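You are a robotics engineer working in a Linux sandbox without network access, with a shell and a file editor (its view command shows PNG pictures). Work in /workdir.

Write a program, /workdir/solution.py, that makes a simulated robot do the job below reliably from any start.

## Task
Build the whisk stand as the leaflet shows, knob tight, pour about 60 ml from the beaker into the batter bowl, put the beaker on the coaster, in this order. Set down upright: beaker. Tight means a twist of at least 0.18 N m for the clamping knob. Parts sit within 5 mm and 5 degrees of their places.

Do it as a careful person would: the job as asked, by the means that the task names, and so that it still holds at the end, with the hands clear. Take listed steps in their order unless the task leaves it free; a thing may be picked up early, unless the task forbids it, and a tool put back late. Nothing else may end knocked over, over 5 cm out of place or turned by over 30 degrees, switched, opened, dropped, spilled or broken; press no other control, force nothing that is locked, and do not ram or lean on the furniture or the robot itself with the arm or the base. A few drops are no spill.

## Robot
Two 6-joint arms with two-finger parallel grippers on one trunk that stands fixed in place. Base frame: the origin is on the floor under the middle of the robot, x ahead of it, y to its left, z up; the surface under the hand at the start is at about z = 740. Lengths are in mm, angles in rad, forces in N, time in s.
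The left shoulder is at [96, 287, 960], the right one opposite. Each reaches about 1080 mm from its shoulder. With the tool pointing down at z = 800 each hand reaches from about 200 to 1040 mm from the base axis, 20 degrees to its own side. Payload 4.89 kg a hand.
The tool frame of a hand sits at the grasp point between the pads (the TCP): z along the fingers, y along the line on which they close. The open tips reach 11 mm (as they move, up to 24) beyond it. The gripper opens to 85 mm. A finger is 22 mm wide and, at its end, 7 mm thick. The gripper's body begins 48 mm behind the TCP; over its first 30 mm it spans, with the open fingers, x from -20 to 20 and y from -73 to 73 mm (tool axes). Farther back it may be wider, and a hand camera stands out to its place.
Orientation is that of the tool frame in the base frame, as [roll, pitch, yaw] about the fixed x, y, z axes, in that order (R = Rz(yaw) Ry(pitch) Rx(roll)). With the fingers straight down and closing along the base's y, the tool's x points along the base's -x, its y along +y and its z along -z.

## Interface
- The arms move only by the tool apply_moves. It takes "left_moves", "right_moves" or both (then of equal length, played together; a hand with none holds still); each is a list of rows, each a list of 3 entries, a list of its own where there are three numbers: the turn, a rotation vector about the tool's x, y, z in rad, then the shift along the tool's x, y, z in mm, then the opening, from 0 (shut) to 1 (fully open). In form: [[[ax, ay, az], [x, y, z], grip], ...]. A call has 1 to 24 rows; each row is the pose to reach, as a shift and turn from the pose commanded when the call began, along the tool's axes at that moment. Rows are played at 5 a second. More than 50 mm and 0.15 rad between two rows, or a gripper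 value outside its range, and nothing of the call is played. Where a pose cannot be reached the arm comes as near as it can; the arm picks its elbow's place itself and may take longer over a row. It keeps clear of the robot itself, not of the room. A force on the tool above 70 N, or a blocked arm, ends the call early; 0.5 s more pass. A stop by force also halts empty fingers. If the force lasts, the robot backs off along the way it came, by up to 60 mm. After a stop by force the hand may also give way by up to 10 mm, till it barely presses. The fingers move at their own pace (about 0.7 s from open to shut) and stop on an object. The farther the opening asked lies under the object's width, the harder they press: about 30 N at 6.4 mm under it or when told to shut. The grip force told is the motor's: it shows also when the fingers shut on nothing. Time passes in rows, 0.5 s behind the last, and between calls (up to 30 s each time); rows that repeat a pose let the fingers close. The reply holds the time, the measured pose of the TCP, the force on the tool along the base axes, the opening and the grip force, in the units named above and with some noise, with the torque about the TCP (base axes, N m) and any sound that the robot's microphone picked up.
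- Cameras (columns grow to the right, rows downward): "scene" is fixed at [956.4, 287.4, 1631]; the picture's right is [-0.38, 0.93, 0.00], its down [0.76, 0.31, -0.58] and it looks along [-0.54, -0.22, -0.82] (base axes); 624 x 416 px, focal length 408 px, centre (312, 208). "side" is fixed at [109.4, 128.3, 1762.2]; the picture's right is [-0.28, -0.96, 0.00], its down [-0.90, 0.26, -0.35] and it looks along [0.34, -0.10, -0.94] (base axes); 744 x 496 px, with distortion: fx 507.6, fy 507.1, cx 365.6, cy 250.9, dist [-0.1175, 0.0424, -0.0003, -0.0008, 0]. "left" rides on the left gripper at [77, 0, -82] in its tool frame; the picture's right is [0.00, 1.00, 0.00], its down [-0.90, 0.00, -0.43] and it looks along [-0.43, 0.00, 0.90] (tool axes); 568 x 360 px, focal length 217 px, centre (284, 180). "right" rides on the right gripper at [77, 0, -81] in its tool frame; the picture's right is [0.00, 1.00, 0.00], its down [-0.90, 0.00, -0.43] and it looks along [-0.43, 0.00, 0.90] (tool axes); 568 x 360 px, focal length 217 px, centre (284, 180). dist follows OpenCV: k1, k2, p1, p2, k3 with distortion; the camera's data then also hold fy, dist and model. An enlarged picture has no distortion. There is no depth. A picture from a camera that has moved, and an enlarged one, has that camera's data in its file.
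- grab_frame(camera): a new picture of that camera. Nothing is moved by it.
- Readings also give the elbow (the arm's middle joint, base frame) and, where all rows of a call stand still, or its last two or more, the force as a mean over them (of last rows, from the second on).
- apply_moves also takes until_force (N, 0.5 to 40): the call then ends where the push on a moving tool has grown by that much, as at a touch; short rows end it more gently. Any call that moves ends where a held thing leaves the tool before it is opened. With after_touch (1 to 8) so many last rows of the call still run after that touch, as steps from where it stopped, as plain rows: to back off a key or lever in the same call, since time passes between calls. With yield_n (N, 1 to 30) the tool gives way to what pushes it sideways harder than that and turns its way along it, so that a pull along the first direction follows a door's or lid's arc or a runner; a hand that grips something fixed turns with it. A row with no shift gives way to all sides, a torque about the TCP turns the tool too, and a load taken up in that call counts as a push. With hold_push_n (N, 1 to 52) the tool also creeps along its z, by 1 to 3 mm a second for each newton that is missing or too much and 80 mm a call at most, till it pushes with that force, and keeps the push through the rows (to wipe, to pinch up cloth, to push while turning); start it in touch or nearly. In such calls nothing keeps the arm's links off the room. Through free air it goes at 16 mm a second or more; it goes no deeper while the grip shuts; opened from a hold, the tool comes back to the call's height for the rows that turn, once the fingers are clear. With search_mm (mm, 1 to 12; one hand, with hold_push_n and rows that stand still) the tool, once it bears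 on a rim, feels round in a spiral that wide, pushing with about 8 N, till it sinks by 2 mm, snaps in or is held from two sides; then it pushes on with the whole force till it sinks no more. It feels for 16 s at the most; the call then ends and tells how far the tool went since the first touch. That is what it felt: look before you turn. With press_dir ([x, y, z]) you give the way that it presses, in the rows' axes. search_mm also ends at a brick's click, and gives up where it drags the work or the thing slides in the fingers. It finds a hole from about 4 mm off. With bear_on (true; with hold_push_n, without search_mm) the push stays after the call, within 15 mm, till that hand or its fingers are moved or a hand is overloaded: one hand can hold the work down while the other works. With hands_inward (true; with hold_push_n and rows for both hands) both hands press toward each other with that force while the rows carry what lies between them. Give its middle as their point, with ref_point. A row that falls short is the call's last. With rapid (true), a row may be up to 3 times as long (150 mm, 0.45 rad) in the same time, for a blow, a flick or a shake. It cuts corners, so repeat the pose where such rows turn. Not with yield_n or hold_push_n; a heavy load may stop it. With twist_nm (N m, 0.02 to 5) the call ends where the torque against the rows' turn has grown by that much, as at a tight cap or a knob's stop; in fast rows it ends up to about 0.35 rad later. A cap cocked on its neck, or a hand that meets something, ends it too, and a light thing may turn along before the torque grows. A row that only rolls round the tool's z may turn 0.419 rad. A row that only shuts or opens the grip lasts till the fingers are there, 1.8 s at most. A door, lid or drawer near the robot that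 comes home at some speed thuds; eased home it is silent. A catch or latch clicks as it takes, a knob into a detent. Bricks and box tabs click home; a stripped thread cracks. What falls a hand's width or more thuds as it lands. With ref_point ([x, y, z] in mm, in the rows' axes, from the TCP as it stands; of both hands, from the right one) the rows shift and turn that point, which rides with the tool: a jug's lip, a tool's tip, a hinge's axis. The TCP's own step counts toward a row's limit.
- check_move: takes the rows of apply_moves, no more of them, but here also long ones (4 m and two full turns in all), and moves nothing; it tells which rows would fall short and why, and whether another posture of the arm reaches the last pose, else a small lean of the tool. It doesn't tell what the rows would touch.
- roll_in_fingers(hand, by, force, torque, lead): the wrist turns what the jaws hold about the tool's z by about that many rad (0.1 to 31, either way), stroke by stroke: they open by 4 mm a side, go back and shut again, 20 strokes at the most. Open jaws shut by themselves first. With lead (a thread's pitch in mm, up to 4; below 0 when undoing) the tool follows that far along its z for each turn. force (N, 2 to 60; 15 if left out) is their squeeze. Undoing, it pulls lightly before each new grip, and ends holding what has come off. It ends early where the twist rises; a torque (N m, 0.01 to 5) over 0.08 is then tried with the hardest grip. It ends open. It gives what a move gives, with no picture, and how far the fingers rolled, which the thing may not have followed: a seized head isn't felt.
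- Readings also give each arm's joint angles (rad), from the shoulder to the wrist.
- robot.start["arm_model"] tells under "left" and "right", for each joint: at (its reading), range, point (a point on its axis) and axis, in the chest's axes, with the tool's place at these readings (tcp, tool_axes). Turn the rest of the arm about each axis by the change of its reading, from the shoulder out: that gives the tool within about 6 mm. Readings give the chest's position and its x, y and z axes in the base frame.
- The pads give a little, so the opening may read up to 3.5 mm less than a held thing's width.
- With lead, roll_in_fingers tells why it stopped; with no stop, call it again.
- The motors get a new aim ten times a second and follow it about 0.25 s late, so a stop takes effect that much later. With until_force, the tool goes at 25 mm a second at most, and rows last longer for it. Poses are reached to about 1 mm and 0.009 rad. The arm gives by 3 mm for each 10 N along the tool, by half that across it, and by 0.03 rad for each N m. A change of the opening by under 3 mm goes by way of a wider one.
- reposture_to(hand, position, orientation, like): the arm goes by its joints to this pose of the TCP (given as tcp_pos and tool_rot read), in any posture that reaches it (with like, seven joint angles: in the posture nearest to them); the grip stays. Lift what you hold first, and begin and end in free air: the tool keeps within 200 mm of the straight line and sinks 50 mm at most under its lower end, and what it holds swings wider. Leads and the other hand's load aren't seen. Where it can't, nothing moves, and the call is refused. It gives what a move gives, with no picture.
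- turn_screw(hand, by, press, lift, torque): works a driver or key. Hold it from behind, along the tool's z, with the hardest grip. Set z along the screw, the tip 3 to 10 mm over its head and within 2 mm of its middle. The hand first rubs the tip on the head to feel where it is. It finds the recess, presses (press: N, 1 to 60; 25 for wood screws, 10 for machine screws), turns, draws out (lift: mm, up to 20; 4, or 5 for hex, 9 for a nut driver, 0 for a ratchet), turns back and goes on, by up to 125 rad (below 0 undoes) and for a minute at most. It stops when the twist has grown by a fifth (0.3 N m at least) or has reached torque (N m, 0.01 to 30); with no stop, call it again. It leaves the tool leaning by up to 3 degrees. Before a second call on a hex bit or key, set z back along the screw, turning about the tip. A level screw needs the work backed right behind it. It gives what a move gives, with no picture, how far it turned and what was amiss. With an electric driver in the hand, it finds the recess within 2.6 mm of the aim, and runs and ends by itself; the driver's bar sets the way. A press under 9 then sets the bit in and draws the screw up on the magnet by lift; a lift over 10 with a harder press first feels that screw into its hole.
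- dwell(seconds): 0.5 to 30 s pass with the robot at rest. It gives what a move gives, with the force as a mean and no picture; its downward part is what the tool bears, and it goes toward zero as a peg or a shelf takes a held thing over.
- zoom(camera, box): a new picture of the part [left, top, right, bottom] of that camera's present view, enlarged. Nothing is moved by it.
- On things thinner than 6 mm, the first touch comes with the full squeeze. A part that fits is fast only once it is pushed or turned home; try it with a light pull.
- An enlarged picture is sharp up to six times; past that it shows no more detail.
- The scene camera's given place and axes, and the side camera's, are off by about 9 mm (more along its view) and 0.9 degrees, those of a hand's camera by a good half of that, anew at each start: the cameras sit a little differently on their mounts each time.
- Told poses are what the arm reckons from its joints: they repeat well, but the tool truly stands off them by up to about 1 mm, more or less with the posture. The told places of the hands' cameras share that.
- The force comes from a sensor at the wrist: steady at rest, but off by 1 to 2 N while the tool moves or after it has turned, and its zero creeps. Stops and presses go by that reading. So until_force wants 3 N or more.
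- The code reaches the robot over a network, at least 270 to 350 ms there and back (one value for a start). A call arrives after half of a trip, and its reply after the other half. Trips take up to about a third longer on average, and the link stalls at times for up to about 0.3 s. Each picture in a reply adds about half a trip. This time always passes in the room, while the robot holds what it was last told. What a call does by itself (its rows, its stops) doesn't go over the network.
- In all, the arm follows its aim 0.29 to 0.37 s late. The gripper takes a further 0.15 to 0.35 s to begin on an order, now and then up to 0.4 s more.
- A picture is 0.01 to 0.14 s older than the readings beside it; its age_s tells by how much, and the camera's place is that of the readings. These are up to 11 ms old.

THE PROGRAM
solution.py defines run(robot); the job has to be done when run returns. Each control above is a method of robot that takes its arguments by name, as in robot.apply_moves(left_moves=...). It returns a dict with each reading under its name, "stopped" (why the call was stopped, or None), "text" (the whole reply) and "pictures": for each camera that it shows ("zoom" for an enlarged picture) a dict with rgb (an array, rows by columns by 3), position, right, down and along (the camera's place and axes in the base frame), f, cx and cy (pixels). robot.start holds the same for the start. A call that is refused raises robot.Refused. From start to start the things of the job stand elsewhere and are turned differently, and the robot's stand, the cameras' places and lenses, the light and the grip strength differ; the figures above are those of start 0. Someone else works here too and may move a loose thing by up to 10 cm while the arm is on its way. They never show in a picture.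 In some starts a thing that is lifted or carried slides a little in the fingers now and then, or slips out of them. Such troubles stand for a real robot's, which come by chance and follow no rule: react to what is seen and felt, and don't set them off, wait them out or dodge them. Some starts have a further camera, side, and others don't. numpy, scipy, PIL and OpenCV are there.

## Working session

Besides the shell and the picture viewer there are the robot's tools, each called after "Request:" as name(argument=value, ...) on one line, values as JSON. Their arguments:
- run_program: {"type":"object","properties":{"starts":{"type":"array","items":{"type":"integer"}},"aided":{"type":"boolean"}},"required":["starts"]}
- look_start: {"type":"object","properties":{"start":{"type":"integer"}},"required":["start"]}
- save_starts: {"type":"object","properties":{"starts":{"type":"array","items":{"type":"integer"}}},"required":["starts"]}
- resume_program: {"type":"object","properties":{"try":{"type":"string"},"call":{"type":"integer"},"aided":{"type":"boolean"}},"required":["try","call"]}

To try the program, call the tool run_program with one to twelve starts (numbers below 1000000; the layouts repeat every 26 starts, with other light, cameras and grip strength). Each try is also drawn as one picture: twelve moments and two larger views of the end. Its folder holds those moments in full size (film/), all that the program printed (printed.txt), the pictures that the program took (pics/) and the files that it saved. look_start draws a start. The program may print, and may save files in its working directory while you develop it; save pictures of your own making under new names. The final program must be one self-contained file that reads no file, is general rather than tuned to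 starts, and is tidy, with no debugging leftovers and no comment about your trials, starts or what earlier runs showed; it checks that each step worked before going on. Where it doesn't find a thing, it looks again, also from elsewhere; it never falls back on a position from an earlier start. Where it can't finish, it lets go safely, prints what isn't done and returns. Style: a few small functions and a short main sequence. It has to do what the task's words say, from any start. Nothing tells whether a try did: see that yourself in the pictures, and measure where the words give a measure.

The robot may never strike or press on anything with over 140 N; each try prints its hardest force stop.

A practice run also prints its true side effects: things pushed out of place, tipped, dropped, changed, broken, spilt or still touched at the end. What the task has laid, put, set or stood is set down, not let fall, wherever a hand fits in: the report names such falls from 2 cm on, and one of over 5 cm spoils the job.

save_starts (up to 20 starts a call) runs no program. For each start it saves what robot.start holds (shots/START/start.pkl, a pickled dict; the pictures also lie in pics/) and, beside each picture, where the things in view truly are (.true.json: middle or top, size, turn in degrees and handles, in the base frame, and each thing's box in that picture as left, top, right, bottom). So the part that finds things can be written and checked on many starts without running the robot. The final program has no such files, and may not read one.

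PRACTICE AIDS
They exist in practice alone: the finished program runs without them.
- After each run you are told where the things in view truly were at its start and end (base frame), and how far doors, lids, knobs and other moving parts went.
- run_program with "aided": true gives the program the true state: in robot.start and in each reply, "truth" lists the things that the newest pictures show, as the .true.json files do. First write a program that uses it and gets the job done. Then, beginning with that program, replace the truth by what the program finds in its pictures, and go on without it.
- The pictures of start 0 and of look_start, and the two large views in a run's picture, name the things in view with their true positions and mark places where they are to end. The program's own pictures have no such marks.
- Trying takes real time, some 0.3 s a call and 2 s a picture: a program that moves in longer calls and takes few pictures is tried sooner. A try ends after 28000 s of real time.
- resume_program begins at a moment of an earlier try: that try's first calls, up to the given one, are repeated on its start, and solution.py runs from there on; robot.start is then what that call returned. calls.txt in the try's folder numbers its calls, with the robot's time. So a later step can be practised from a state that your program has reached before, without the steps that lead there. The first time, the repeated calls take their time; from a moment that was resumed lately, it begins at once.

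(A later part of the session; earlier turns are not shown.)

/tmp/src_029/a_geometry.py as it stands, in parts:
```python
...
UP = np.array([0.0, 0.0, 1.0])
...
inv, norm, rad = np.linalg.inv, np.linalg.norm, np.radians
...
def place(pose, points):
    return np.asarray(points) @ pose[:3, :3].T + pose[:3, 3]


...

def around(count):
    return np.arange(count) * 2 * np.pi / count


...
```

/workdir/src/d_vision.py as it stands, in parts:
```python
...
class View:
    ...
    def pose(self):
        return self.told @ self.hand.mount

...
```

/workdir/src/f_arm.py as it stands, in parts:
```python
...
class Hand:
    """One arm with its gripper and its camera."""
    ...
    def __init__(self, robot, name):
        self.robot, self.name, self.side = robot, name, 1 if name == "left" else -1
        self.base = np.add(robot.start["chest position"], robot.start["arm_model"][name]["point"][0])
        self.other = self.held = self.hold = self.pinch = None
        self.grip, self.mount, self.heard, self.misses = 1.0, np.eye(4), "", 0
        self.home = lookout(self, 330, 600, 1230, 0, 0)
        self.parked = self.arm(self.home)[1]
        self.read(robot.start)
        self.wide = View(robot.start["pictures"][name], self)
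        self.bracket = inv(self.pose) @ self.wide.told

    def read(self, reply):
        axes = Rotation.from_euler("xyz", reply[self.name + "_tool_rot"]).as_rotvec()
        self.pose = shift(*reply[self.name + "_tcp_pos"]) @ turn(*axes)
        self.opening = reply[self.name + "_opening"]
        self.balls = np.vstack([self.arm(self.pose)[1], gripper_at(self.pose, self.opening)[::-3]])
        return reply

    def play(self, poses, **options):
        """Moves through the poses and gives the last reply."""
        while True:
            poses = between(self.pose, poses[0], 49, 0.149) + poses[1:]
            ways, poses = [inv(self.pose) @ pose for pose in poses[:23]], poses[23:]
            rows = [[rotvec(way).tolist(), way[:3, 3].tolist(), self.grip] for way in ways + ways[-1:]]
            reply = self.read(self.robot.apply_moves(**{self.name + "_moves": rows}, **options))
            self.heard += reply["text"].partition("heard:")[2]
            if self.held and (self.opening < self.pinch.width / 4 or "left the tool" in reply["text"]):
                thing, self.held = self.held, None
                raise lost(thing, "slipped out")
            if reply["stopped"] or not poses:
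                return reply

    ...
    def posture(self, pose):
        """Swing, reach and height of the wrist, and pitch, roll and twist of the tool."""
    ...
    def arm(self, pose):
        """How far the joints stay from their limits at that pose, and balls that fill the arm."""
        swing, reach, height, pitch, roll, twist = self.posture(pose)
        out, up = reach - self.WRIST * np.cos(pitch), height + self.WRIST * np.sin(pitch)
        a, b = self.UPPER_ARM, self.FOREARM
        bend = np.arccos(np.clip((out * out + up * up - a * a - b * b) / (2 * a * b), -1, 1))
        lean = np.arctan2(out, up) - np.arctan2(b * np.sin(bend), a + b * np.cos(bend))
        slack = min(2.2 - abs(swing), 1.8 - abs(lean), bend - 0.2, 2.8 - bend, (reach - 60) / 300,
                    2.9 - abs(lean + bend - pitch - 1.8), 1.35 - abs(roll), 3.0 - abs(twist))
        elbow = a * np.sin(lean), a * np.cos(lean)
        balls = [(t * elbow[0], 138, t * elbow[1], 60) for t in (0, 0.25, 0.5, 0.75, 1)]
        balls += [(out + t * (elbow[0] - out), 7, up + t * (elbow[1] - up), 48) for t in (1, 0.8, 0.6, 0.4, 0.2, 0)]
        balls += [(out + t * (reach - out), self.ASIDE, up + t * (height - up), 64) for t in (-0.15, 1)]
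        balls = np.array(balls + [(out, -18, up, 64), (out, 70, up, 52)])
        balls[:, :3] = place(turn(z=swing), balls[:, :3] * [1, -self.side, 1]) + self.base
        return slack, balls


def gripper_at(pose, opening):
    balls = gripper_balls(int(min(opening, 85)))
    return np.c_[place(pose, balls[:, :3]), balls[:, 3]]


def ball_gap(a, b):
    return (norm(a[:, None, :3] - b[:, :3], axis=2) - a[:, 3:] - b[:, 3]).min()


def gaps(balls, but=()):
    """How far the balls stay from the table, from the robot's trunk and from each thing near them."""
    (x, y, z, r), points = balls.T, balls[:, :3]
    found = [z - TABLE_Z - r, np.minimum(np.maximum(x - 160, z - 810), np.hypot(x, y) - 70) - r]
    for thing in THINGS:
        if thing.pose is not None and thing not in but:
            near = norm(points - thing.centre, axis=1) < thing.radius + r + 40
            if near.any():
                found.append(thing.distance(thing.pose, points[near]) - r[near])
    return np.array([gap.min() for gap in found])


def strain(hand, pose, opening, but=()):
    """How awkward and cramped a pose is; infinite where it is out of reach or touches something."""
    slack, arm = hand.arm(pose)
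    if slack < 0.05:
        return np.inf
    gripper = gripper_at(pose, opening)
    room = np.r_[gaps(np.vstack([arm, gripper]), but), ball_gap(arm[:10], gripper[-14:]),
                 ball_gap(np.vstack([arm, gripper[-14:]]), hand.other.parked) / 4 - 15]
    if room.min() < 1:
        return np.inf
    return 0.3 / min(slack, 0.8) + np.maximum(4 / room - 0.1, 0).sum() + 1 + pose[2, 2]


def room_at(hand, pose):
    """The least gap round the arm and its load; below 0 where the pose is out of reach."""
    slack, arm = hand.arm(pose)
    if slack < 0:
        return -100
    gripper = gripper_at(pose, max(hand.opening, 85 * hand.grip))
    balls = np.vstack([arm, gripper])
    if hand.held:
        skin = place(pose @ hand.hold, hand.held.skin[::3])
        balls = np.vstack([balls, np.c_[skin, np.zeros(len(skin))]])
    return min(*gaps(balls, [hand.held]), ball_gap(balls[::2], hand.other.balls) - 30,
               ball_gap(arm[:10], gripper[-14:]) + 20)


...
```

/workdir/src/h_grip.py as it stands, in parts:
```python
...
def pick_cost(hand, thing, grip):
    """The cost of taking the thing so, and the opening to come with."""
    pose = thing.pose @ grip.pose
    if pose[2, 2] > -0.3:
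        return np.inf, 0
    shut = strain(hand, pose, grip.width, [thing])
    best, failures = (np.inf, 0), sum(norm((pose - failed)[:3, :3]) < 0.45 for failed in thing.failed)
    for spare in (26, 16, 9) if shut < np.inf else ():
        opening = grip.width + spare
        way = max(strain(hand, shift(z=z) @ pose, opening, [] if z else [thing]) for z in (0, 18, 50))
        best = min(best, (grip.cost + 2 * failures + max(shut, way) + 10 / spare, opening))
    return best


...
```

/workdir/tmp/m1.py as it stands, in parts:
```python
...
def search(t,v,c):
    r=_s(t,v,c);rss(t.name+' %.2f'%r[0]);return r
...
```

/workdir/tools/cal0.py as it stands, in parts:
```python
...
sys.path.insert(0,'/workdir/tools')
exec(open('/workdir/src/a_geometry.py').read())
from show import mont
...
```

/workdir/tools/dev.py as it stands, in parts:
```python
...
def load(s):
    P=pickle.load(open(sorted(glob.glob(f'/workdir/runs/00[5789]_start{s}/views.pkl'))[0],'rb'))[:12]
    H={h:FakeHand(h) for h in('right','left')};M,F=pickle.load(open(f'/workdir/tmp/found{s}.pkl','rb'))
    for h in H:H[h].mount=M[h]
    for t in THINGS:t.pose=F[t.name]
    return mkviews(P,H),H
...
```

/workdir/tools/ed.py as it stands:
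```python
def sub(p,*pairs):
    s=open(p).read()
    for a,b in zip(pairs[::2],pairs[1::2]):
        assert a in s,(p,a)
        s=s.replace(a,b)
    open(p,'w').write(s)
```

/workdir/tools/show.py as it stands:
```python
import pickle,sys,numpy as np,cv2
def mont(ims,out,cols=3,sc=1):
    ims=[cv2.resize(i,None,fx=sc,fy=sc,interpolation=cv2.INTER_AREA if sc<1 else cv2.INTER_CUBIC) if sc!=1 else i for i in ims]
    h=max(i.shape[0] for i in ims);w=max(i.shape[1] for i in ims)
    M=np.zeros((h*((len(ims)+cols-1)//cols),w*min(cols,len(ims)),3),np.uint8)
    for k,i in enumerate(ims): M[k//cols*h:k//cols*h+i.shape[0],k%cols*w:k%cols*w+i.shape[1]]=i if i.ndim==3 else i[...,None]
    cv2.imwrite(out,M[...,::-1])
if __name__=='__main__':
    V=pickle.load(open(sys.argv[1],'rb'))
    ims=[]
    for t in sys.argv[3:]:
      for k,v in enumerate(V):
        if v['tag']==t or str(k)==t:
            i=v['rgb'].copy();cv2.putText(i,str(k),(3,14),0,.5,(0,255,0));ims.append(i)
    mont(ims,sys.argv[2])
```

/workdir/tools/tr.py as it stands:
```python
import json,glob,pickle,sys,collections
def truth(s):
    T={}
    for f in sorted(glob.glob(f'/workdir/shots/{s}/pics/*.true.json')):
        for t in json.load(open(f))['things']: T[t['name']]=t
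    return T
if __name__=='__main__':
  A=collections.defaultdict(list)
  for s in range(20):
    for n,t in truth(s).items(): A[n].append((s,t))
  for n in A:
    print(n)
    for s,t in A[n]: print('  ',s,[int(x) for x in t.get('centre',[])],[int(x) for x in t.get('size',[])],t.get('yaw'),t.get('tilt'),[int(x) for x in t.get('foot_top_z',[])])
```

```bash
cd /workdir && cat > tmp/q3.py <<'E'
exec(open('/workdir/tools/dev.py').read())
import re
class R: start=pickle.load(open('/workdir/shots/150/start.pkl','rb'))
hands=[Hand(R,n) for n in('right','left')];hands[0].other,hands[1].other=hands[::-1]
H={h.name:h for h in hands}
out=pickle.load(open('runs/038_start150/probe.pkl','rb'))
ok=[];bad=[]
def feats(h,pose):
    slack,arm=h.arm(pose);G=gripper_at(pose,85)
    base=np.array([[*h.base,60],[*h.base-UP*80,60],[*h.base-UP*150,60]])
    A=[base,arm[:1],arm[1:5],arm[5:11],arm[13:]]
    B=[G[:-8],G[-8:-2],G[-2:-1]]
    return np.r_[[ball_gap(a,b) for a in A for b in B],ball_gap(np.vstack([base,arm[:5]]),arm[11:])]
for n,poses,g,t in out:
    m=re.search(r'\(row (\d+): ([^;)]*)(; short by ([\d.]+))?',t)
    k=int(m.group(1))-1 if m else 24
    ok+=[feats(H[n],p) for p in poses[max(k-8,0):k]]
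    if m and 'body' in m.group(2): bad.append((feats(H[n],poses[k]),m.group(4),H[n].posture(poses[k]),poses[k][:3,3],g))
ok=np.array(ok)
np.set_printoptions(precision=1,suppress=True,linewidth=220)
print('base(f,b,c) sh(f,b,c) up(f,b,c) fore(f,b,c) wr1(f,b,c) wrist-up')
P=np.percentile(ok,[0,0.1,0.3,1,3],axis=0);print(P.round().astype(int))
bad.sort(key=lambda b:-(b[0]-P[2]).min())
for f,s,p,x,g in bad: print(f.round().astype(int),s,p[3:],x.round(),g)
E
python3 tmp/q3.py
```

```text
base(f,b,c) sh(f,b,c) up(f,b,c) fore(f,b,c) wr1(f,b,c) wrist-up
[[ 28  79  37  22  39  10   9  47  50  10  -6 -25  -5 -20 -44   9]
 [ 40  93  49  26  54  20  17  53  61  21   1 -20  -2  -8 -41  13]
 [ 46 108  65  31  73  28  37  88  66  24  12 -16   4   4 -37  19]
 [ 60 122  90  38  87  60  66 115  86  34  25  -2  18  12 -22  36]
 [ 84 140 120  54 109  88  93 136 112  52  34  21  39  13   5  55]]
[377 320 293 357 299 295 356 228 298 151  72  94 125  25  67 135] 11.0 [-0.3 -0.   0.5] [211.  39. 787.] 1.0
[118 197 229  95 188 175  68 161 177 148  72 197 116  25 157 217] 3.0 [0.6 0.1 2.2] [ 205.  441. 1094.] 0.6
[124 166 240 174 148 254 210 171 286  88  65 132  77  24 122 144] 7.0 [ 0.7  0.4 -2.6] [222. 288. 871.] 0.6
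[329 349 289 342 346 307 347 296 299 117  64  45 104  23  37 172] 17.0 [ 0.1 -0.4  0.6] [227. -26. 776.] 1.0
[190 159 268  77 109 184  96 125 197 182  65 220 134  23 164 166] 3.0 [ 0.6  0.4 -1.8] [ 306. -479. 1013.] 0.6
[167 149 261 194 164 268 245 190 306 104  62 163  95  22 144  53] 5.0 [ 0.2 -0.5 -2.8] [ 225. -236.  790.] 0.6
[187 204 252 157 156 234 220 174 281 168  66 176 130  23 147  37] 4.0 [0.1 0.4 2.4] [ 187. -110.  813.] 0.6
[183 211 192  85 145 136  78 124  80 201  59 129 150  18 108 182] 7.0 [ 0.7 -0.7 -0.9] [ 316.  301. 1117.] 0.3
[186 175 101 146 137  87 212 170 153 156  72  97 128  25  70  33] 12.0 [ 0.2 -0.  -0.5] [201. 206. 794.] 0.6
[253 222 333 157 162 255 145 169 245 199  58 221 144  18 159 185] 10.0 [ 0.2  0.7 -1.4] [ 362. -408. 1129.] 1.0
[ 95 118 196 120 116 212 179 137 253  74  58 130  58  20 119 132] 4.0 [ 0.2 -0.5  2.8] [ 203. -360. 1019.] 1.0
[468 480 464 509 460 493 423 292 361  48  32  13  35  13 -10 244] 15.0 [-0.3  1.  -1.3] [ 273. -154.  780.] 0.6
[278 218 340 210 163 280 222 174 291 225  49 240 161  12 181 134] 5.0 [ 1.6  1.2 -2.1] [226. -33. 875.] 0.3
[203 196 292 221 223 299 255 228 324  72  21 135  57  10 125  93] 3.0 [-0.5  0.9  2.6] [ 305.  568. 1088.] 1.0
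[103 137  86 104 104  31 174 154  84 128  72 112 111  25  75  75] 9.0 [-0.3 -0.1 -0.1] [ 246. -515.  980.] 0.6
[ 77 111 182  40 108 144 103 129 201 128  68 182 112  24 153 134] 4.0 [-0.2  0.3  2.6] [ 188.  423. 1039.] 1.0
[ 68 122 124  55  79  30 136 139  94 128  72 153 109  25 105  59] 6.0 [-0.1 -0.  -0.7] [ 250. -501.  933.] 0.6
[210 202 130 251 210 169 257 198 194  31  28  27   6  12  18  62] 7.0 [ 0.2 -1.1 -0.4] [ 218. -171.  843.] 1.0
[ 66 123 148 118 133 160 183 155 227  90  55 151  82  19 123  18] 13.0 [0.4 0.6 1.8] [203. 312. 789.] 0.3
[196 153 269 115  72 187 162 124 236 201  60 233 149  20 180  81] 2.0 [ 0.6 -0.6  2.4] [325. 281. 897.] 0.6
[303 347 384 338 360 412 316 326 364  22  22  23   4  11   0 189] 9.0 [-0.   1.2 -1.5] [ 457.  519. 1116.] 0.6
[287 295 381 326 310 408 309 306 387  22  32  65   2  13  46 172] 4.0 [ 0.4 -1.   2.1] [ 454. -406.  872.] 1.0
[ 67 133 158  28  98  69  97 138 106 132  72 169 108  25 120 110] 4.0 [ 0.1 -0.  -1. ] [ 233. -354.  965.] 0.3
[107 117 204  28  93 113 107 144 167 159  71 201 120  25 148  76] 5.0 [ 0.8  0.1 -1.5] [ 236. -334.  836.] 0.3
[ 60 141 110  26  98 133  83 141 168 133  71  90 105  25  80 127] 6.0 [ 0.4 -0.1  1.6] [ 211. -361.  960.] 0.3
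[ 93 165 161  26 117  88 102 139  82 152  71 146 124  25  98 148] 3.0 [ 0.7  0.2 -0.3] [ 261. -479.  952.] 0.3
[339 339 265 365 349 280 350 327 261  24  28  37  -1  12  29 203] 15.0 [ 0.2 -1.1 -0.6] [ 313. -125. 1087.] 1.0
[230 237 182 291 229 230 287 183 217  63  31 -22  50  12 -42  80] 5.0 [-0.1 -1.   0.7] [ 272. -144.  796.] 1.0
[ 45 117  59 102 119  84 178 166 128 108  62  44  99  22  37  52] 8.0 [ 0.7 -0.5  0.5] [ 188. -408.  799.] 0.6
[ 92 113 191  24  95 107  96 142 163 148  72 195 114  25 147  90] 6.0 [ 0.3  0.  -1.6] [ 254. -437.  908.] 0.6
[118 159  98  23 120  96  82 142 109 160  72  92 122  25  75 150] 4.0 [0.7 0.  1. ] [ 179. -562.  945.] 0.3
[ 98 145  91  23  94  63  70 116  63 169  71 105 131  25  78 145] 5.0 [ 0.8 -0.2 -0.7] [240. 363. 968.] 1.0
[130 164 173  22  86  80  86 114  69 194  60 163 147  19 107 119] 3.0 [ 0.7 -0.6  0. ] [283. 590. 980.] 0.6
[134 105 211 177 132 249 206 158 275  19  29  81  -5  12  63 102] 3.0 [ 0.2  1.  -2.3] [ 204.  523. 1061.] 0.3
[105 172 186  21 118 106  84 137  96 161  68 161 128  24 108 151] 7.0 [ 0.2  0.3 -0.4] [ 233. -282. 1019.] 0.6
[178 173 193 202 137 232 222  91 218  68  52  60  58  18  42  10] 5.0 [-0.9 -0.6  1.8] [ 259. -141.  976.] 0.6
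[121 144 224  21 105 138  40  88 147 171  69 216 130  25 166 182] 2.0 [ 1.1 -0.2  2. ] [ 257.  378. 1037.] 1.0
[112 171 160  21 109 116  73 119 172 166  66 183 130  23 153 145] 6.0 [0.4 0.3 2.5] [ 272. -313. 1000.] 1.0
[ 93 127  81  21  85  94 104 140 155 148  72  97 114  25  88  70] 9.0 [-0.   0.  -1.5] [257. 474. 935.] 1.0
[141 163 154 197 135 204 209  90 180  43  34  26  29  13   4   9] 13.0 [-0.3 -1.   1.5] [ 338. -515.  849.] 0.6
[297 316 243 340 327 254 309 301 232  15  27  75  -7  12  66 225] 15.0 [ 0.7 -1.1 -1.1] [ 322. -215. 1118.] 0.6
[166 159 128 104 119 129 183 145 196 158  72 100 120  25  86   8] 8.0 [-0.8 -0.1 -1.3] [ 307.  246. 1008.] 1.0
[ 60 125 101  20  77 119  91 136 174 133  72 103 106  25  94  92] 18.0 [ 0.5 -0.1  1.8] [ 218. -458.  892.] 0.6
[145 163 196 198 133 237 202  87 207  29  37  67  11  14  48   7] 18.0 [-0.4 -0.9  2.1] [ 343. -316.  862.] 1.0
[ 82 136 188  18 115 103  78 142 128 141  72 183 111  25 132 139] 11.0 [ 0.8 -0.   1.2] [195. 546. 927.] 0.3
[392 312 357 418 280 383 236 156 273  28  -2 -19  54  14 -32 142] 3.0 [-1.9 -0.9  0.9] [ 219.   86. 1100.] 0.3
[ 88 117  50  61  73  12 145 134  74 148  72  96 123  25  68  59] 6.0 [ 0.5  0.  -0.4] [173. 552. 856.] 0.6
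[ 29 122 128  28  94  59  85 119  58 118  71 137 105  25  94 140] 10.0 [1.  0.1 0.6] [191. 439. 938.] 0.3
[ 69 134 183  13 116 102  63 134 111 136  72 177 109  25 127 156] 13.0 [ 0.8  0.  -1.1] [ 230. -417.  964.] 0.3
[427 487 544 451 488 562 252 225 335   4  37  70  33  16  52 265] 5.0 [ 1.6 -0.8  2. ] [ 559. -307. 1064.] 0.6
[100 137  87  29  79  35  99 113  46 171  69 115 137  25  80 120] 6.0 [ 0.7 -0.2 -0.5] [243. 331. 945.] 0.3
[ 80 127 193  18 107 125  15 112  90 112  72 151 107  25 113 184] 4.0 [0.9 0.  0.9] [ 182.  480. 1048.] 0.3
[ 20  85  69  69  99 125 130 145 141  77  41  -9  62  15 -25  55] 5.0 [ 0.3  0.9 -0.7] [200. 448. 969.] 1.0
[143 147  93  74  73   1 140 126  58 190  63 137 147  21  94  70] 14.0 [ 0.6 -0.5 -0.5] [304. 331. 890.] 0.6
[ 43 103  37 127 119  67 185 158  99  44  39  40  22  14  33  64] 5.0 [1.  0.9 0.3] [183. 358. 869.] 0.6
[ 68 112  63  42  58  -2 125 116  44 153  72 111 125  25  75  74] 18.0 [ 0.6 -0.1 -0.2] [226. 378. 879.] 0.3
[118 161  99  29 119  87   3  94  95 114  72 147 114  25 130 190] 5.0 [1.1 0.1 2.3] [ 201. -484. 1074.] 0.6
[106 128 211  13 104 127   3  92 112 133  72 197 118  25 146 186] 13.0 [ 0.9 -0.1  1.5] [ 204.  357. 1061.] 0.3
[114 105  31  28  57  25 116 126  95 156  72  87 122  25  69  44] 7.0 [-0.   0.  -0.8] [249. 383. 904.] 0.3
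```

```bash
cd /workdir && cp -r src /tmp/src_035 && cat > tmp/ed1.py <<'E'
exec(open('tools/ed.py').read())
sub('src/a_geometry.py','''def around(count):''','''def alike(pose, others):
    """How many of the other poses are near this one and turned about the same way."""
    return sum(norm((pose - other) / [1, 1, 1, 800]) < 0.48 for other in others)


def around(count):''')
sub('src/f_arm.py','''        self.grip, self.mount, self.heard, self.misses = 1.0, np.eye(4), "", 0
''','''        self.grip, self.mount, self.heard, self.misses, self.unreached = 1.0, np.eye(4), "", 0, []
''','''        """Moves through the poses and gives the last reply."""
        while True:''','''        """Moves through the poses and gives the last reply."""
        goal = poses[-1]
        while True:''','''            if self.held and (self.opening <''','''            if "out of reach" in reply["text"]:
                self.unreached.append(goal)
            if self.held and (self.opening <''',
'''        balls = [(t * elbow[0], 138, t * elbow[1], 60) for t in (0, 0.25, 0.5, 0.75, 1)]''',
'''        balls = [(0, 0, -35, 70)] + [(t * elbow[0], 138, t * elbow[1], 60) for t in (0, 0.25, 0.5, 0.75, 1)]''',
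'''def gaps(balls, but=()):''','''def own_gap(arm, gripper):
    """How much nearer the robot lets the gripper and the wrist come to their own arm."""
    return min(ball_gap(arm[:6], gripper) - 22, ball_gap(arm[6:11], gripper[-14:]), ball_gap(arm[:6], arm[12:]))


def gaps(balls, but=()):''',
'''but), ball_gap(arm[:10], gripper[-14:]),''','''but), own_gap(arm, gripper),''',
'''    return 0.3 / min(slack, 0.8) + np.maximum(4 / room - 0.1, 0).sum() + 1 + pose[2, 2]''',
'''    awkward = 0.3 / min(slack, 0.8) + 1 + pose[2, 2] + 2 * alike(pose, hand.unreached)
    return awkward + np.maximum(4 / room - 0.1, 0).sum()''',
'''hand.other.balls) - 30,
               ball_gap(arm[:10], gripper[-14:]) + 20)''','''hand.other.balls) - 30, own_gap(arm, gripper))''')
sub('src/h_grip.py','''    best, failures = (np.inf, 0), sum(norm((pose - failed)[:3, :3]) < 0.45 for failed in thing.failed)
''','''    best, failures = (np.inf, 0), alike(pose, thing.failed)
''')
E
python3 tmp/ed1.py; cat tools/dryall.sh; cat tools/dry.py 2>/dev/null | head -80; ls tools tmp/found*
```

```text
cd /workdir
python3 tools/dry.py 0 1 2 3 4 6 7 9 20 21 22 > tmp/o1.txt 2>&1 &
python3 tools/dry.py 10 11 12 13 16 17 18 19 23 24 25 > tmp/o2.txt 2>&1; wait; cat tmp/o1.txt tmp/o2.txt | grep -v -E "^Done|^About|^Not done" | uniq | cut -c1-400
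exec(open('/workdir/tools/dev.py').read());exec(open('/workdir/src/z_main.py').read())
import re
class Dry:
    class Refused(Exception): pass
    def __init__(s,start): s.start=start;s.r={k:v for k,v in start.items() if k!='pictures'};s.t=0;s.width=0
    def apply_moves(s,**k):
        n='left' if 'left_moves' in k else 'right';rows=k[n+'_moves'];s.t+=len(rows)*.2+.9
        T=shift(*s.r[n+'_tcp_pos'])@turn(*Rotation.from_euler('xyz',s.r[n+'_tool_rot']).as_rotvec());last=np.eye(4)
        for a,p,g in rows:
            W=shift(*p)@turn(*a);d=inv(last)@W;last=W
            assert norm(d[:3,3])<=50 and norm(rotvec(d))<=.15,'row too long'
        T=T@W;s.r.update({n+'_tcp_pos':T[:3,3],n+'_tool_rot':Rotation.from_matrix(T[:3,:3]).as_euler('xyz'),n+'_opening':g*85 or s.width,'text':'heard: snap','stopped':None})
        return s.r
    def dwell(s,**k): pass
Hand.look=lambda s,p=None:None
def refit(*a,**k): pass
def check_hold(h): h.held.pose=h.pose@h.hold
def tighten(h): pass
def lower(h,f): h.go(seat(h.held)@inv(h.hold));return 0
def level(v): return 25 if BEAKER.full else 65
_choose=choose
def choose(hands,thing,plan,*a):
    t=time.process_time()
    r=_choose(hands,thing,plan,*a)
    if not r:
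        if thing not in SEEN and 'X' in os.environ: SEEN.append(thing);explain(hands,thing,plan)
        OUT.append(f'NO {thing.name}');return r
    h,g,o=r;h.robot.width=g.width;p=plan(h,g)
    OUT.append(f"{thing.name[:4]}:{h.name[0]} t{np.degrees(np.arccos(np.clip(-g.pose[2,2],-1,1))):.0f} {pick_cost(h,thing,g)[0]:.1f}+{p[0]:.1f}"+(f' cpu{time.process_time()-t:.0f}' if time.process_time()-t>2 else '')+(f' {np.degrees([*p[1][:2],p[1][2]+facing(g)]).round()}' if thing is BEAKER else ''))
    return r
def seek(h,n,r):
    if any(t.pose is None for t in n): raise Trouble('lost')
_route=route
def route(hand,goal):
    try: return _route(hand,goal)
    except Trouble:
        if 'r' not in SEEN:
            SEEN.append('r');print('ROUTE',hand.name,hand.held and hand.held.name)
            for p in (hand.pose,goal): print('   ',p[:3,3],hand.posture(p),[(round(room_at(hand,shift(z=z)@p)),why(hand,shift(z=z)@p,max(hand.opening,85*hand.grip),[hand.held])[1]) for z in (0,22,44,66,100,150,200,300)])
        raise
for s in () if "LIB" in globals() else sys.argv[1:] or (0,1,2,3,4,6,7,9,10,11,12,13,16,17,18,19):
    M,F=pickle.load(open(f'/workdir/tmp/found{s}.pkl','rb'));OUT=[];SEEN=[]
    f=f'/workdir/tmp/spots{s}.pkl'
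    if not os.path.exists(f): pickle.dump(list(Cues(load(s)[0],high=(1170,640,TABLE_Z+16)).bare_spots()),open(f,'wb'))
    BARE_SPOTS[:]=pickle.load(open(f,'rb'))
    def survey(hands):
        for t in THINGS:t.pose=F[t.name];t.seated=False;t.full=None
    STEPS[0]=('look',survey,[])
    R=Dry(pickle.load(open(f'/workdir/shots/{int(s)%20}/start.pkl','rb')));t=time.process_time()
    run(R);print(s,len(BARE_SPOTS),'spots',f'{R.t:.0f}s cpu {time.process_time()-t:.0f}','|'.join(k for k,_ in itertools.groupby(re.sub(r' cpu\d+','',o) for o in OUT)),flush=True)
tmp/found0.pkl
tmp/found1.pkl
tmp/found10.pkl
tmp/found104.pkl
tmp/found11.pkl
tmp/found116.pkl
tmp/found12.pkl
tmp/found13.pkl
tmp/found150.pkl
tmp/found16.pkl
tmp/found17.pkl
tmp/found18.pkl
tmp/found19.pkl
tmp/found2.pkl
tmp/found20.pkl
tmp/found21.pkl
tmp/found22.pkl
tmp/found23.pkl
tmp/found24.pkl
tmp/found25.pkl
tmp/found3.pkl
tmp/found4.pkl
tmp/found6.pkl
tmp/found7.pkl
tmp/found9.pkl

tools:
cal0.py
dev.py
dims.py
dry.py
dryall.sh
ed.py
errs.py
hooks.py
lg.sh
margins.py
mk.sh
mont.py
show.py
tr.py
v.py
z.py
```

```bash
cd /workdir && cat > tmp/ed1.py <<'E'
exec(open('tools/ed.py').read())
sub('src/f_arm.py','''    balls = np.vstack([arm, gripper])
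    if hand.held:
        skin = place(pose @ hand.hold, hand.held.skin[::3])
        balls = np.vstack([balls, np.c_[skin, np.zeros(len(skin))]])
''','''    if hand.held:
        skin = place(pose @ hand.hold, hand.held.skin[::3])
        gripper = np.vstack([np.c_[skin, np.zeros(len(skin))], gripper])
    balls = np.vstack([arm, gripper])
''')
E
python3 tmp/ed1.py; cat > tmp/q4.py <<'E'
exec(open('/workdir/tools/dev.py').read())
import re
class R: start=pickle.load(open('/workdir/shots/150/start.pkl','rb'))
hands=[Hand(R,n) for n in('right','left')];hands[0].other,hands[1].other=hands[::-1]
for h in hands: h.balls=np.vstack([h.arm(h.home)[1], gripper_at(h.home, 85)[::-3]])
H={h.name:h for h in hands}
out=pickle.load(open('runs/038_start150/probe.pkl','rb'))
ok=[];bad=[]
np.set_printoptions(precision=1,suppress=True,linewidth=220)
for n,poses,g,t in out:
    m=re.search(r'\(row (\d+): ([^;)]*)(; short by ([\d.]+))?',t)
    k=int(m.group(1))-1 if m else 24;h=H[n]
    ok+=[room_at(h,p) for p in poses[max(k-8,0):k]]
    if m and 'joint 6' not in m.group(2):
        p=poses[k];arm=h.arm(p)[1];G=gripper_at(p,85)
        bad.append((round(room_at(h,p)),round(strain(h,p,85),1),m.group(2)[-10:],m.group(4),h.posture(p),p[:3,3].round(),gaps(np.vstack([arm,G])).round(),round(ball_gap(arm[14:],G[:-8]))))
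bad.sort(key=lambda b:-b[0])
print(len(bad),np.percentile(ok,[0,1,3,10,30]))
for b in bad[:32]:print(*b)
E
python3 tmp/q4.py; python3 tools/dry.py 150
```

```text
70 [-114.5  -50.5  -26.5    8.9   44.9]
45 1.6 bot's body 4.0 [  0.3 189.4 262.4   0.2  -0.5   2.8] [ 203. -360. 1019.] [115.  45.] 58
45 2.2 bot's body 9.0 [  0.  397.7 253.7  -0.    1.2  -1.5] [ 457.  519. 1116.] [115.  45.] 4
45 1.5 bot's body 3.0 [  0.4 214.9 266.9  -0.5   0.9   2.6] [ 305.  568. 1088.] [115.  45.] 57
45 0.8 bot's body 3.0 [ -1.3 247.3 234.5   0.6   0.4  -1.8] [ 306. -479. 1013.] [115.  45.] 134
45 1.3 bot's body 4.0 [  0.2 444.3  32.8   0.4  -1.    2.1] [ 454. -406.  872.] [88. 45.] 2
45 1.7 e shoulder None [  0.2 784.9 295.5  -0.6   1.1   2.6] [ 817.   93. 1156.] [115.  45.] 159
45 1.5 bot's body 3.0 [  0.2 186.7 220.9   0.2   1.   -2.3] [ 204.  523. 1061.] [115.  45.] -5
45 1.6 bot's body 2.0 [  0.6 252.3 105.1   0.6  -0.6   2.4] [325. 281. 897.] [115.  45.] 149
40 1.7 bot's body 15.0 [  0.9 393.8 249.8   0.7  -1.1  -1.1] [ 322. -215. 1118.] [115.  40.] -7
38 1.1 bot's body 7.0 [ -0.5 350.4  81.5   0.7   0.4  -2.6] [222. 288. 871.] [93. 38.] 77
34 3.8 bot's body 5.0 [  0.1 292.7 -84.4   1.6   1.2  -2.1] [226. -33. 875.] [64. 34.] 161
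29 0.7 bot's body 3.0 [  1.  240.1 327.5   0.6   0.1   2.2] [ 205.  441. 1094.] [115.  29.] 116
18 inf bot's body 4.0 [  0.6  68.9 309.6  -0.2   0.3   2.6] [ 188.  423. 1039.] [115.  45.] 112
14 1.7 bot's body 5.0 [  0.3 685.6 100.4   1.6  -0.8   2. ] [ 559. -307. 1064.] [115.  45.] 33
10 inf bot's body 5.0 [  1.  197.4 142.   -0.9  -0.6   1.8] [ 259. -141.  976.] [115.  45.] 58
9 2.8 bot's body 5.0 [ -0.9 255.7  -7.8   1.    0.9   0.3] [183. 358. 869.] [86. 16.] 22
9 inf bot's body 13.0 [ -0.1 239.7  20.1  -0.3  -1.    1.5] [ 338. -515.  849.] [79. 45.] 29
8 inf  other arm 9.0 [  1.1 575.8 345.8   0.2  -0.4  -2.2] [ 261.   85. 1081.] [115.  25.] 101
8 inf bot's body 8.0 [ -0.1  93.2 219.9  -0.8  -0.1  -1.3] [ 307.  246. 1008.] [115.  45.] 120
7 1.6 bot's body 6.0 [  0.7 225.2 171.6   0.7  -0.2  -0.5] [243. 331. 945.] [115.  40.] 137
7 inf bot's body 18.0 [  0.5 235.6  36.1  -0.4  -0.9   2.1] [ 343. -316.  862.] [108.  45.] 11
6 1.5 bot's body 4.0 [ -0.4 164.9 244.5   0.1  -0.   -1. ] [ 233. -354.  965.] [115.  45.] 108
6 2.2 bot's body 5.0 [ -0.6 269.2  47.8   0.8   0.1  -1.5] [ 236. -334.  836.] [55. 45.] 120
4 1.8 bot's body 3.0 [ -1.3 273.9 169.8   0.7   0.2  -0.3] [ 261. -479.  952.] [115.  45.] 124
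4 1.7 bot's body 6.0 [ -0.3 214.8 223.7   0.4  -0.1   1.6] [ 211. -361.  960.] [115.  45.] 105
3 3.7 bot's body 7.0 [  0.6 140.1 186.5  -0.    0.   -0.8] [249. 383. 904.] [115.  45.] 122
3 inf  other arm 15.0 [ -1.1 559.6 342.3   0.6   0.6   0.3] [ 265.   29. 1145.] [115.  28.] 50
2 3.3 bot's body 6.0 [ -0.9 222.2 175.1   0.3   0.   -1.6] [ 254. -437.  908.] [115.  21.] 114
1 3.6 bot's body 4.0 [ -1.8 282.4 163.6   0.7   0.    1. ] [ 179. -562.  945.] [115.  45.] 122
1 4.1 bot's body 10.0 [  1.1 281.3 110.8   1.    0.1   0.6] [191. 439. 938.] [115.  45.] 105
1 inf bot's body 5.0 [  0.8 243.8 181.3   0.8  -0.2  -0.7] [240. 363. 968.] [115.  45.] 131
0 inf bot's body 3.0 [  1.9 209.5 169.5   0.7  -0.6   0. ] [283. 590. 980.] [115.  45.] 147
About 60 ml are poured.
Done.
150 370 spots 360s cpu 28 colu:r t45 3.0+0.7|bowl:r t10 1.1+0.4|hold:l t0 2.3+0.5|knob:r t0 4.2+0.6|whis:r t75 1.8+1.7|moto:r t45 1.5+0.7|batt:r t0 1.1+0.4|bowl:l t10 2.9+0.0|beak:l t52 2.1+2.5 [ 15.  60. -55.]
```

```bash
cd /workdir && cat > tmp/ed1.py <<'E'
exec(open('tools/ed.py').read())
sub('src/f_arm.py','''    return min(ball_gap(arm[:6], gripper) - 22, ball_gap(arm[6:11], gripper[-14:]), ball_gap(arm[:6], arm[12:]))
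''','''    upper, fore, wrist = arm[:6], arm[6:11], arm[12:]
    return min(ball_gap(upper, gripper) - 28, ball_gap(upper, wrist) - 10,
               ball_gap(fore, gripper[-14:]), ball_gap(wrist[2:], gripper[:-8]) - 5)
''')
E
python3 tmp/ed1.py; python3 tmp/q4.py | head -14;  time bash tools/dryall.sh
```

```text
70 [-114.5  -50.5  -26.5    5.5   41.6]
45 1.6 bot's body 4.0 [  0.3 189.4 262.4   0.2  -0.5   2.8] [ 203. -360. 1019.] [115.  45.] 58
45 1.5 bot's body 3.0 [  0.4 214.9 266.9  -0.5   0.9   2.6] [ 305.  568. 1088.] [115.  45.] 57
45 0.8 bot's body 3.0 [ -1.3 247.3 234.5   0.6   0.4  -1.8] [ 306. -479. 1013.] [115.  45.] 134
45 1.7 e shoulder None [  0.2 784.9 295.5  -0.6   1.1   2.6] [ 817.   93. 1156.] [115.  45.] 159
44 1.6 bot's body 2.0 [  0.6 252.3 105.1   0.6  -0.6   2.4] [325. 281. 897.] [115.  45.] 149
38 1.1 bot's body 7.0 [ -0.5 350.4  81.5   0.7   0.4  -2.6] [222. 288. 871.] [93. 38.] 77
34 3.8 bot's body 5.0 [  0.1 292.7 -84.4   1.6   1.2  -2.1] [226. -33. 875.] [64. 34.] 161
29 0.7 bot's body 3.0 [  1.  240.1 327.5   0.6   0.1   2.2] [ 205.  441. 1094.] [115.  29.] 116
14 1.7 bot's body 5.0 [  0.3 685.6 100.4   1.6  -0.8   2. ] [ 559. -307. 1064.] [115.  45.] 33
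12 inf bot's body 4.0 [  0.6  68.9 309.6  -0.2   0.3   2.6] [ 188.  423. 1039.] [115.  45.] 112
8 inf  other arm 9.0 [  1.1 575.8 345.8   0.2  -0.4  -2.2] [ 261.   85. 1081.] [115.  25.] 101
3 3.7 bot's body 5.0 [ -0.9 255.7  -7.8   1.    0.9   0.3] [183. 358. 869.] [86. 16.] 22
3 inf  other arm 15.0 [ -1.1 559.6 342.3   0.6   0.6   0.3] [ 265.   29. 1145.] [115.  28.] 50
0 426 spots 375s cpu 37 colu:l t0 0.9+0.4|bowl:l t10 1.1+0.4|hold:r t0 1.6+0.5|knob:l t0 1.1+0.6|whis:l t75 3.8+1.6|moto:l t45 1.3+0.7|batt:r t25 1.1+0.6|bowl:l t10 2.9+0.0|beak:l t52 1.5+2.4 [ 30.  40. -65.]
1 496 spots 389s cpu 36 colu:l t0 1.0+0.4|bowl:l t10 1.1+0.4|hold:l t0 2.9+0.5|knob:l t0 1.4+0.6|NO whisk|whis:r t90 4.6+0.5|whis:r t45 1.6+0.9|moto:r t45 1.3+0.7|batt:r t25 1.5+0.6|bowl:l t10 2.8+0.0|beak:l t52 1.6+2.5 [ 30.  40. -65.]
2 359 spots 386s cpu 32 colu:l t0 1.3+0.4|bowl:l t10 1.1+0.4|hold:l t0 1.9+0.5|whis:r t75 1.4+0.5|knob:l t0 1.4+0.6|whis:r t30 1.7+0.7|moto:r t45 1.4+0.7|batt:r t25 1.3+0.6|bowl:l t10 3.0+0.0|beak:l t52 1.7+2.6 [  0.  60. -55.]
3 379 spots 387s cpu 24 colu:r t0 0.9+0.4|bowl:l t10 1.1+0.4|hold:l t0 1.7+0.5|knob:r t0 2.2+0.6|whis:r t0 1.0+0.6|moto:r t45 1.3+0.7|batt:r t25 1.4+0.6|bowl:l t10 2.8+0.0|beak:l t52 1.6+2.6 [ 15. -60.  55.]
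4 381 spots 401s cpu 20 colu:r t0 0.9+0.4|bowl:l t10 1.1+0.4|hold:r t0 1.8+0.6|knob:l t0 1.1+0.6|whis:r t75 1.4+2.0|moto:l t45 1.4+0.7|batt:r t25 1.1+0.6|bowl:r t10 3.3+0.0|beak:l t52 1.5+3.2 [ 45. -40.  65.]
6 360 spots 366s cpu 19 colu:r t45 2.1+0.8|bowl:l t10 1.1+0.4|hold:l t0 2.4+0.5|knob:r t0 2.0+0.6|whis:l t0 1.1+0.6|moto:r t45 1.7+0.7|batt:r t25 2.2+0.6|bowl:l t10 2.9+0.0|beak:l t52 1.5+2.5 [ 30.  40. -65.]
7 396 spots 376s cpu 18 colu:r t0 0.9+0.4|bowl:l t10 1.1+0.4|hold:r t20 3.0+0.4|knob:l t0 1.2+0.6|whis:r t45 1.6+1.0|moto:r t45 1.7+0.7|batt:r t0 1.1+0.4|bowl:l t10 2.9+0.0|beak:r t52 1.6+2.3 [ 30. -60.  65.]
ROUTE right None
    [567.4  -11.11 879.38] [  0.74 803.46 -18.07   1.18  -0.82   0.29] [(-4, 'column[  0. -46.  -0.]'), (-7, 'column[ -8. -46.   7.]'), (-10, 'column[ -7. -46.   7.]'), (-13, 'self'), (-19, 'self'), (-28, 'self'), (-100, 'reach'), (-100, 'reach')]
    [567.4  -11.11 874.38] [  0.74 803.46 -23.07   1.18  -0.82   0.29] [(-4, 'column[  0. -46. -23.]'), (-6, 'column[ -8. -46.   7.]'), (-9, 'column[ -7. -46.   7.]'), (-13, 'self'), (-18, 'self'), (-27, 'self'), (-41, 'reach'), (-100, 'reach')]
Trouble: the right arm finds no clear way.
9 363 spots 84s cpu 16 NO column|batt:r t0 1.1+0.5|colu:r t75 4.7+4.7|colu:r t0 0.9+0.4
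20 400 spots 361s cpu 29 colu:r t45 3.0+0.7|bowl:r t10 1.1+0.4|hold:l t0 2.3+0.5|knob:r t0 4.5+0.6|whis:r t75 1.7+1.7|moto:r t45 1.5+0.7|batt:r t0 1.1+0.4|bowl:l t10 2.9+0.0|beak:l t52 2.2+2.6 [ 15.  60. -55.]
21 197 spots 395s cpu 28 colu:r t0 0.9+0.5|bowl:l t10 1.1+0.4|hold:r t0 1.6+0.6|knob:r t0 1.1+0.7|whis:r t45 1.8+1.0|moto:r t60 1.4+0.9|batt:r t25 1.2+0.6|bowl:l t10 2.8+0.0|beak:l t52 1.5+2.2 [ 15. -60.  65.]
22 429 spots 362s cpu 35 colu:l t0 1.0+0.4|bowl:l t10 1.1+0.4|hold:r t0 1.6+0.5|knob:l t0 1.1+0.6|whis:r t30 2.6+0.7|moto:r t45 1.3+0.7|batt:l t25 1.4+0.6|bowl:l t10 3.0+0.0|beak:l t52 1.5+2.5 [ 30.  40. -65.]
10 399 spots 385s cpu 31 colu:l t0 0.9+0.4|bowl:l t10 1.1+0.4|hold:l t20 3.2+0.6|knob:l t0 1.3+0.6|whis:r t60 1.3+1.2|moto:r t45 1.4+0.7|batt:l t0 1.4+0.4|bowl:r t10 2.9+0.0|beak:r t52 1.7+2.3 [  0. -60.  65.]
11 446 spots 348s cpu 31 colu:l t0 1.0+0.4|bowl:l t10 1.1+0.4|hold:r t0 2.0+0.5|knob:r t0 2.4+0.6|whis:r t45 1.6+1.1|moto:l t45 1.6+0.7|batt:l t25 1.3+0.6|bowl:l t10 3.0+0.0|beak:l t52 1.6+2.6 [ 30.  40. -65.]
12 354 spots 381s cpu 34 colu:l t0 0.9+0.4|bowl:l t10 1.1+0.4|hold:r t0 2.5+0.5|knob:l t0 1.1+0.6|whis:r t60 1.5+1.4|moto:r t45 1.3+0.7|batt:r t0 1.1+0.4|bowl:l t10 2.9+0.0|beak:l t52 1.5+2.4 [ 30.  40. -65.]
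13 437 spots 443s cpu 22 colu:r t45 2.1+0.7|bowl:l t10 1.1+0.4|whis:l t75 1.3+0.5|hold:l t0 2.5+0.5|knob:r t0 2.6+0.6|whis:l t60 1.5+1.5|moto:r t45 1.3+0.7|batt:l t25 1.3+0.6|bowl:r t10 3.0+0.0|beak:l t52 1.7+3.1 [  0. -40.  55.]
16 414 spots 407s cpu 23 whis:r t45 1.4+0.7|colu:r t0 1.0+0.4|bowl:l t10 1.1+0.4|hold:r t0 1.7+0.5|knob:l t0 1.1+0.6|whis:r t30 1.7+0.7|moto:r t75 1.3+1.1|batt:r t0 1.1+0.5|bowl:l t10 2.9+0.0|beak:l t52 1.5+2.4 [ 30.  40. -65.]
17 425 spots 420s cpu 20 whis:l t75 2.5+0.5|colu:l t0 1.0+0.4|bowl:l t10 1.1+0.4|hold:r t0 1.9+0.5|knob:l t0 1.1+0.6|whis:l t45 1.5+0.9|moto:r t45 1.3+0.7|batt:r t0 1.1+0.4|bowl:l t10 2.8+0.0|beak:r t52 1.4+2.3 [ 15. -60.  65.]
18 380 spots 366s cpu 22 colu:r t0 1.0+0.4|bowl:l t10 1.1+0.4|hold:l t0 1.7+0.5|knob:l t0 1.2+0.6|whis:r t60 1.5+1.3|moto:r t45 1.4+0.7|batt:r t25 1.1+0.6|bowl:l t10 2.8+0.0|beak:r t52 1.4+2.3 [ 15. -60.  65.]
19 378 spots 353s cpu 28 colu:r t60 1.7+1.2|bowl:r t10 1.1+0.4|hold:l t0 2.0+0.5|knob:r t0 2.3+0.6|whis:r t30 2.1+0.7|moto:r t45 1.7+0.8|batt:r t0 1.1+0.4|bowl:l t10 2.8+0.0|beak:l t52 1.5+2.5 [ 15.  60. -55.]
23 434 spots 370s cpu 38 colu:r t0 1.3+0.4|bowl:l t10 1.1+0.4|hold:l t0 1.7+0.5|knob:l t0 1.2+0.6|whis:r t30 1.8+0.7|moto:l t45 1.4+0.7|batt:r t0 1.0+0.4|bowl:l t10 2.9+0.0|beak:r t52 1.5+2.4 [ 30. -60.  65.]
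24 446 spots 363s cpu 31 colu:r t0 1.9+0.4|bowl:r t10 1.1+0.4|hold:r t0 1.7+0.5|knob:r t0 2.4+0.6|whis:r t30 1.7+0.7|moto:r t45 1.5+0.7|batt:r t0 1.0+0.4|bowl:l t10 3.0+0.0|beak:l t52 1.6+2.5 [ 30.  40. -65.]
25 440 spots 350s cpu 30 colu:r t0 1.1+0.4|bowl:r t10 1.1+0.4|hold:l t0 1.8+0.5|knob:r t0 4.9+0.6|whis:r t30 1.8+0.7|moto:r t45 1.7+0.7|batt:r t25 1.6+0.6|bowl:l t10 2.9+0.0|beak:l t52 1.6+2.7 [ 30.  40. -65.]
real	5m35.875s
user	10m5.367s
sys	0m0.380s
```

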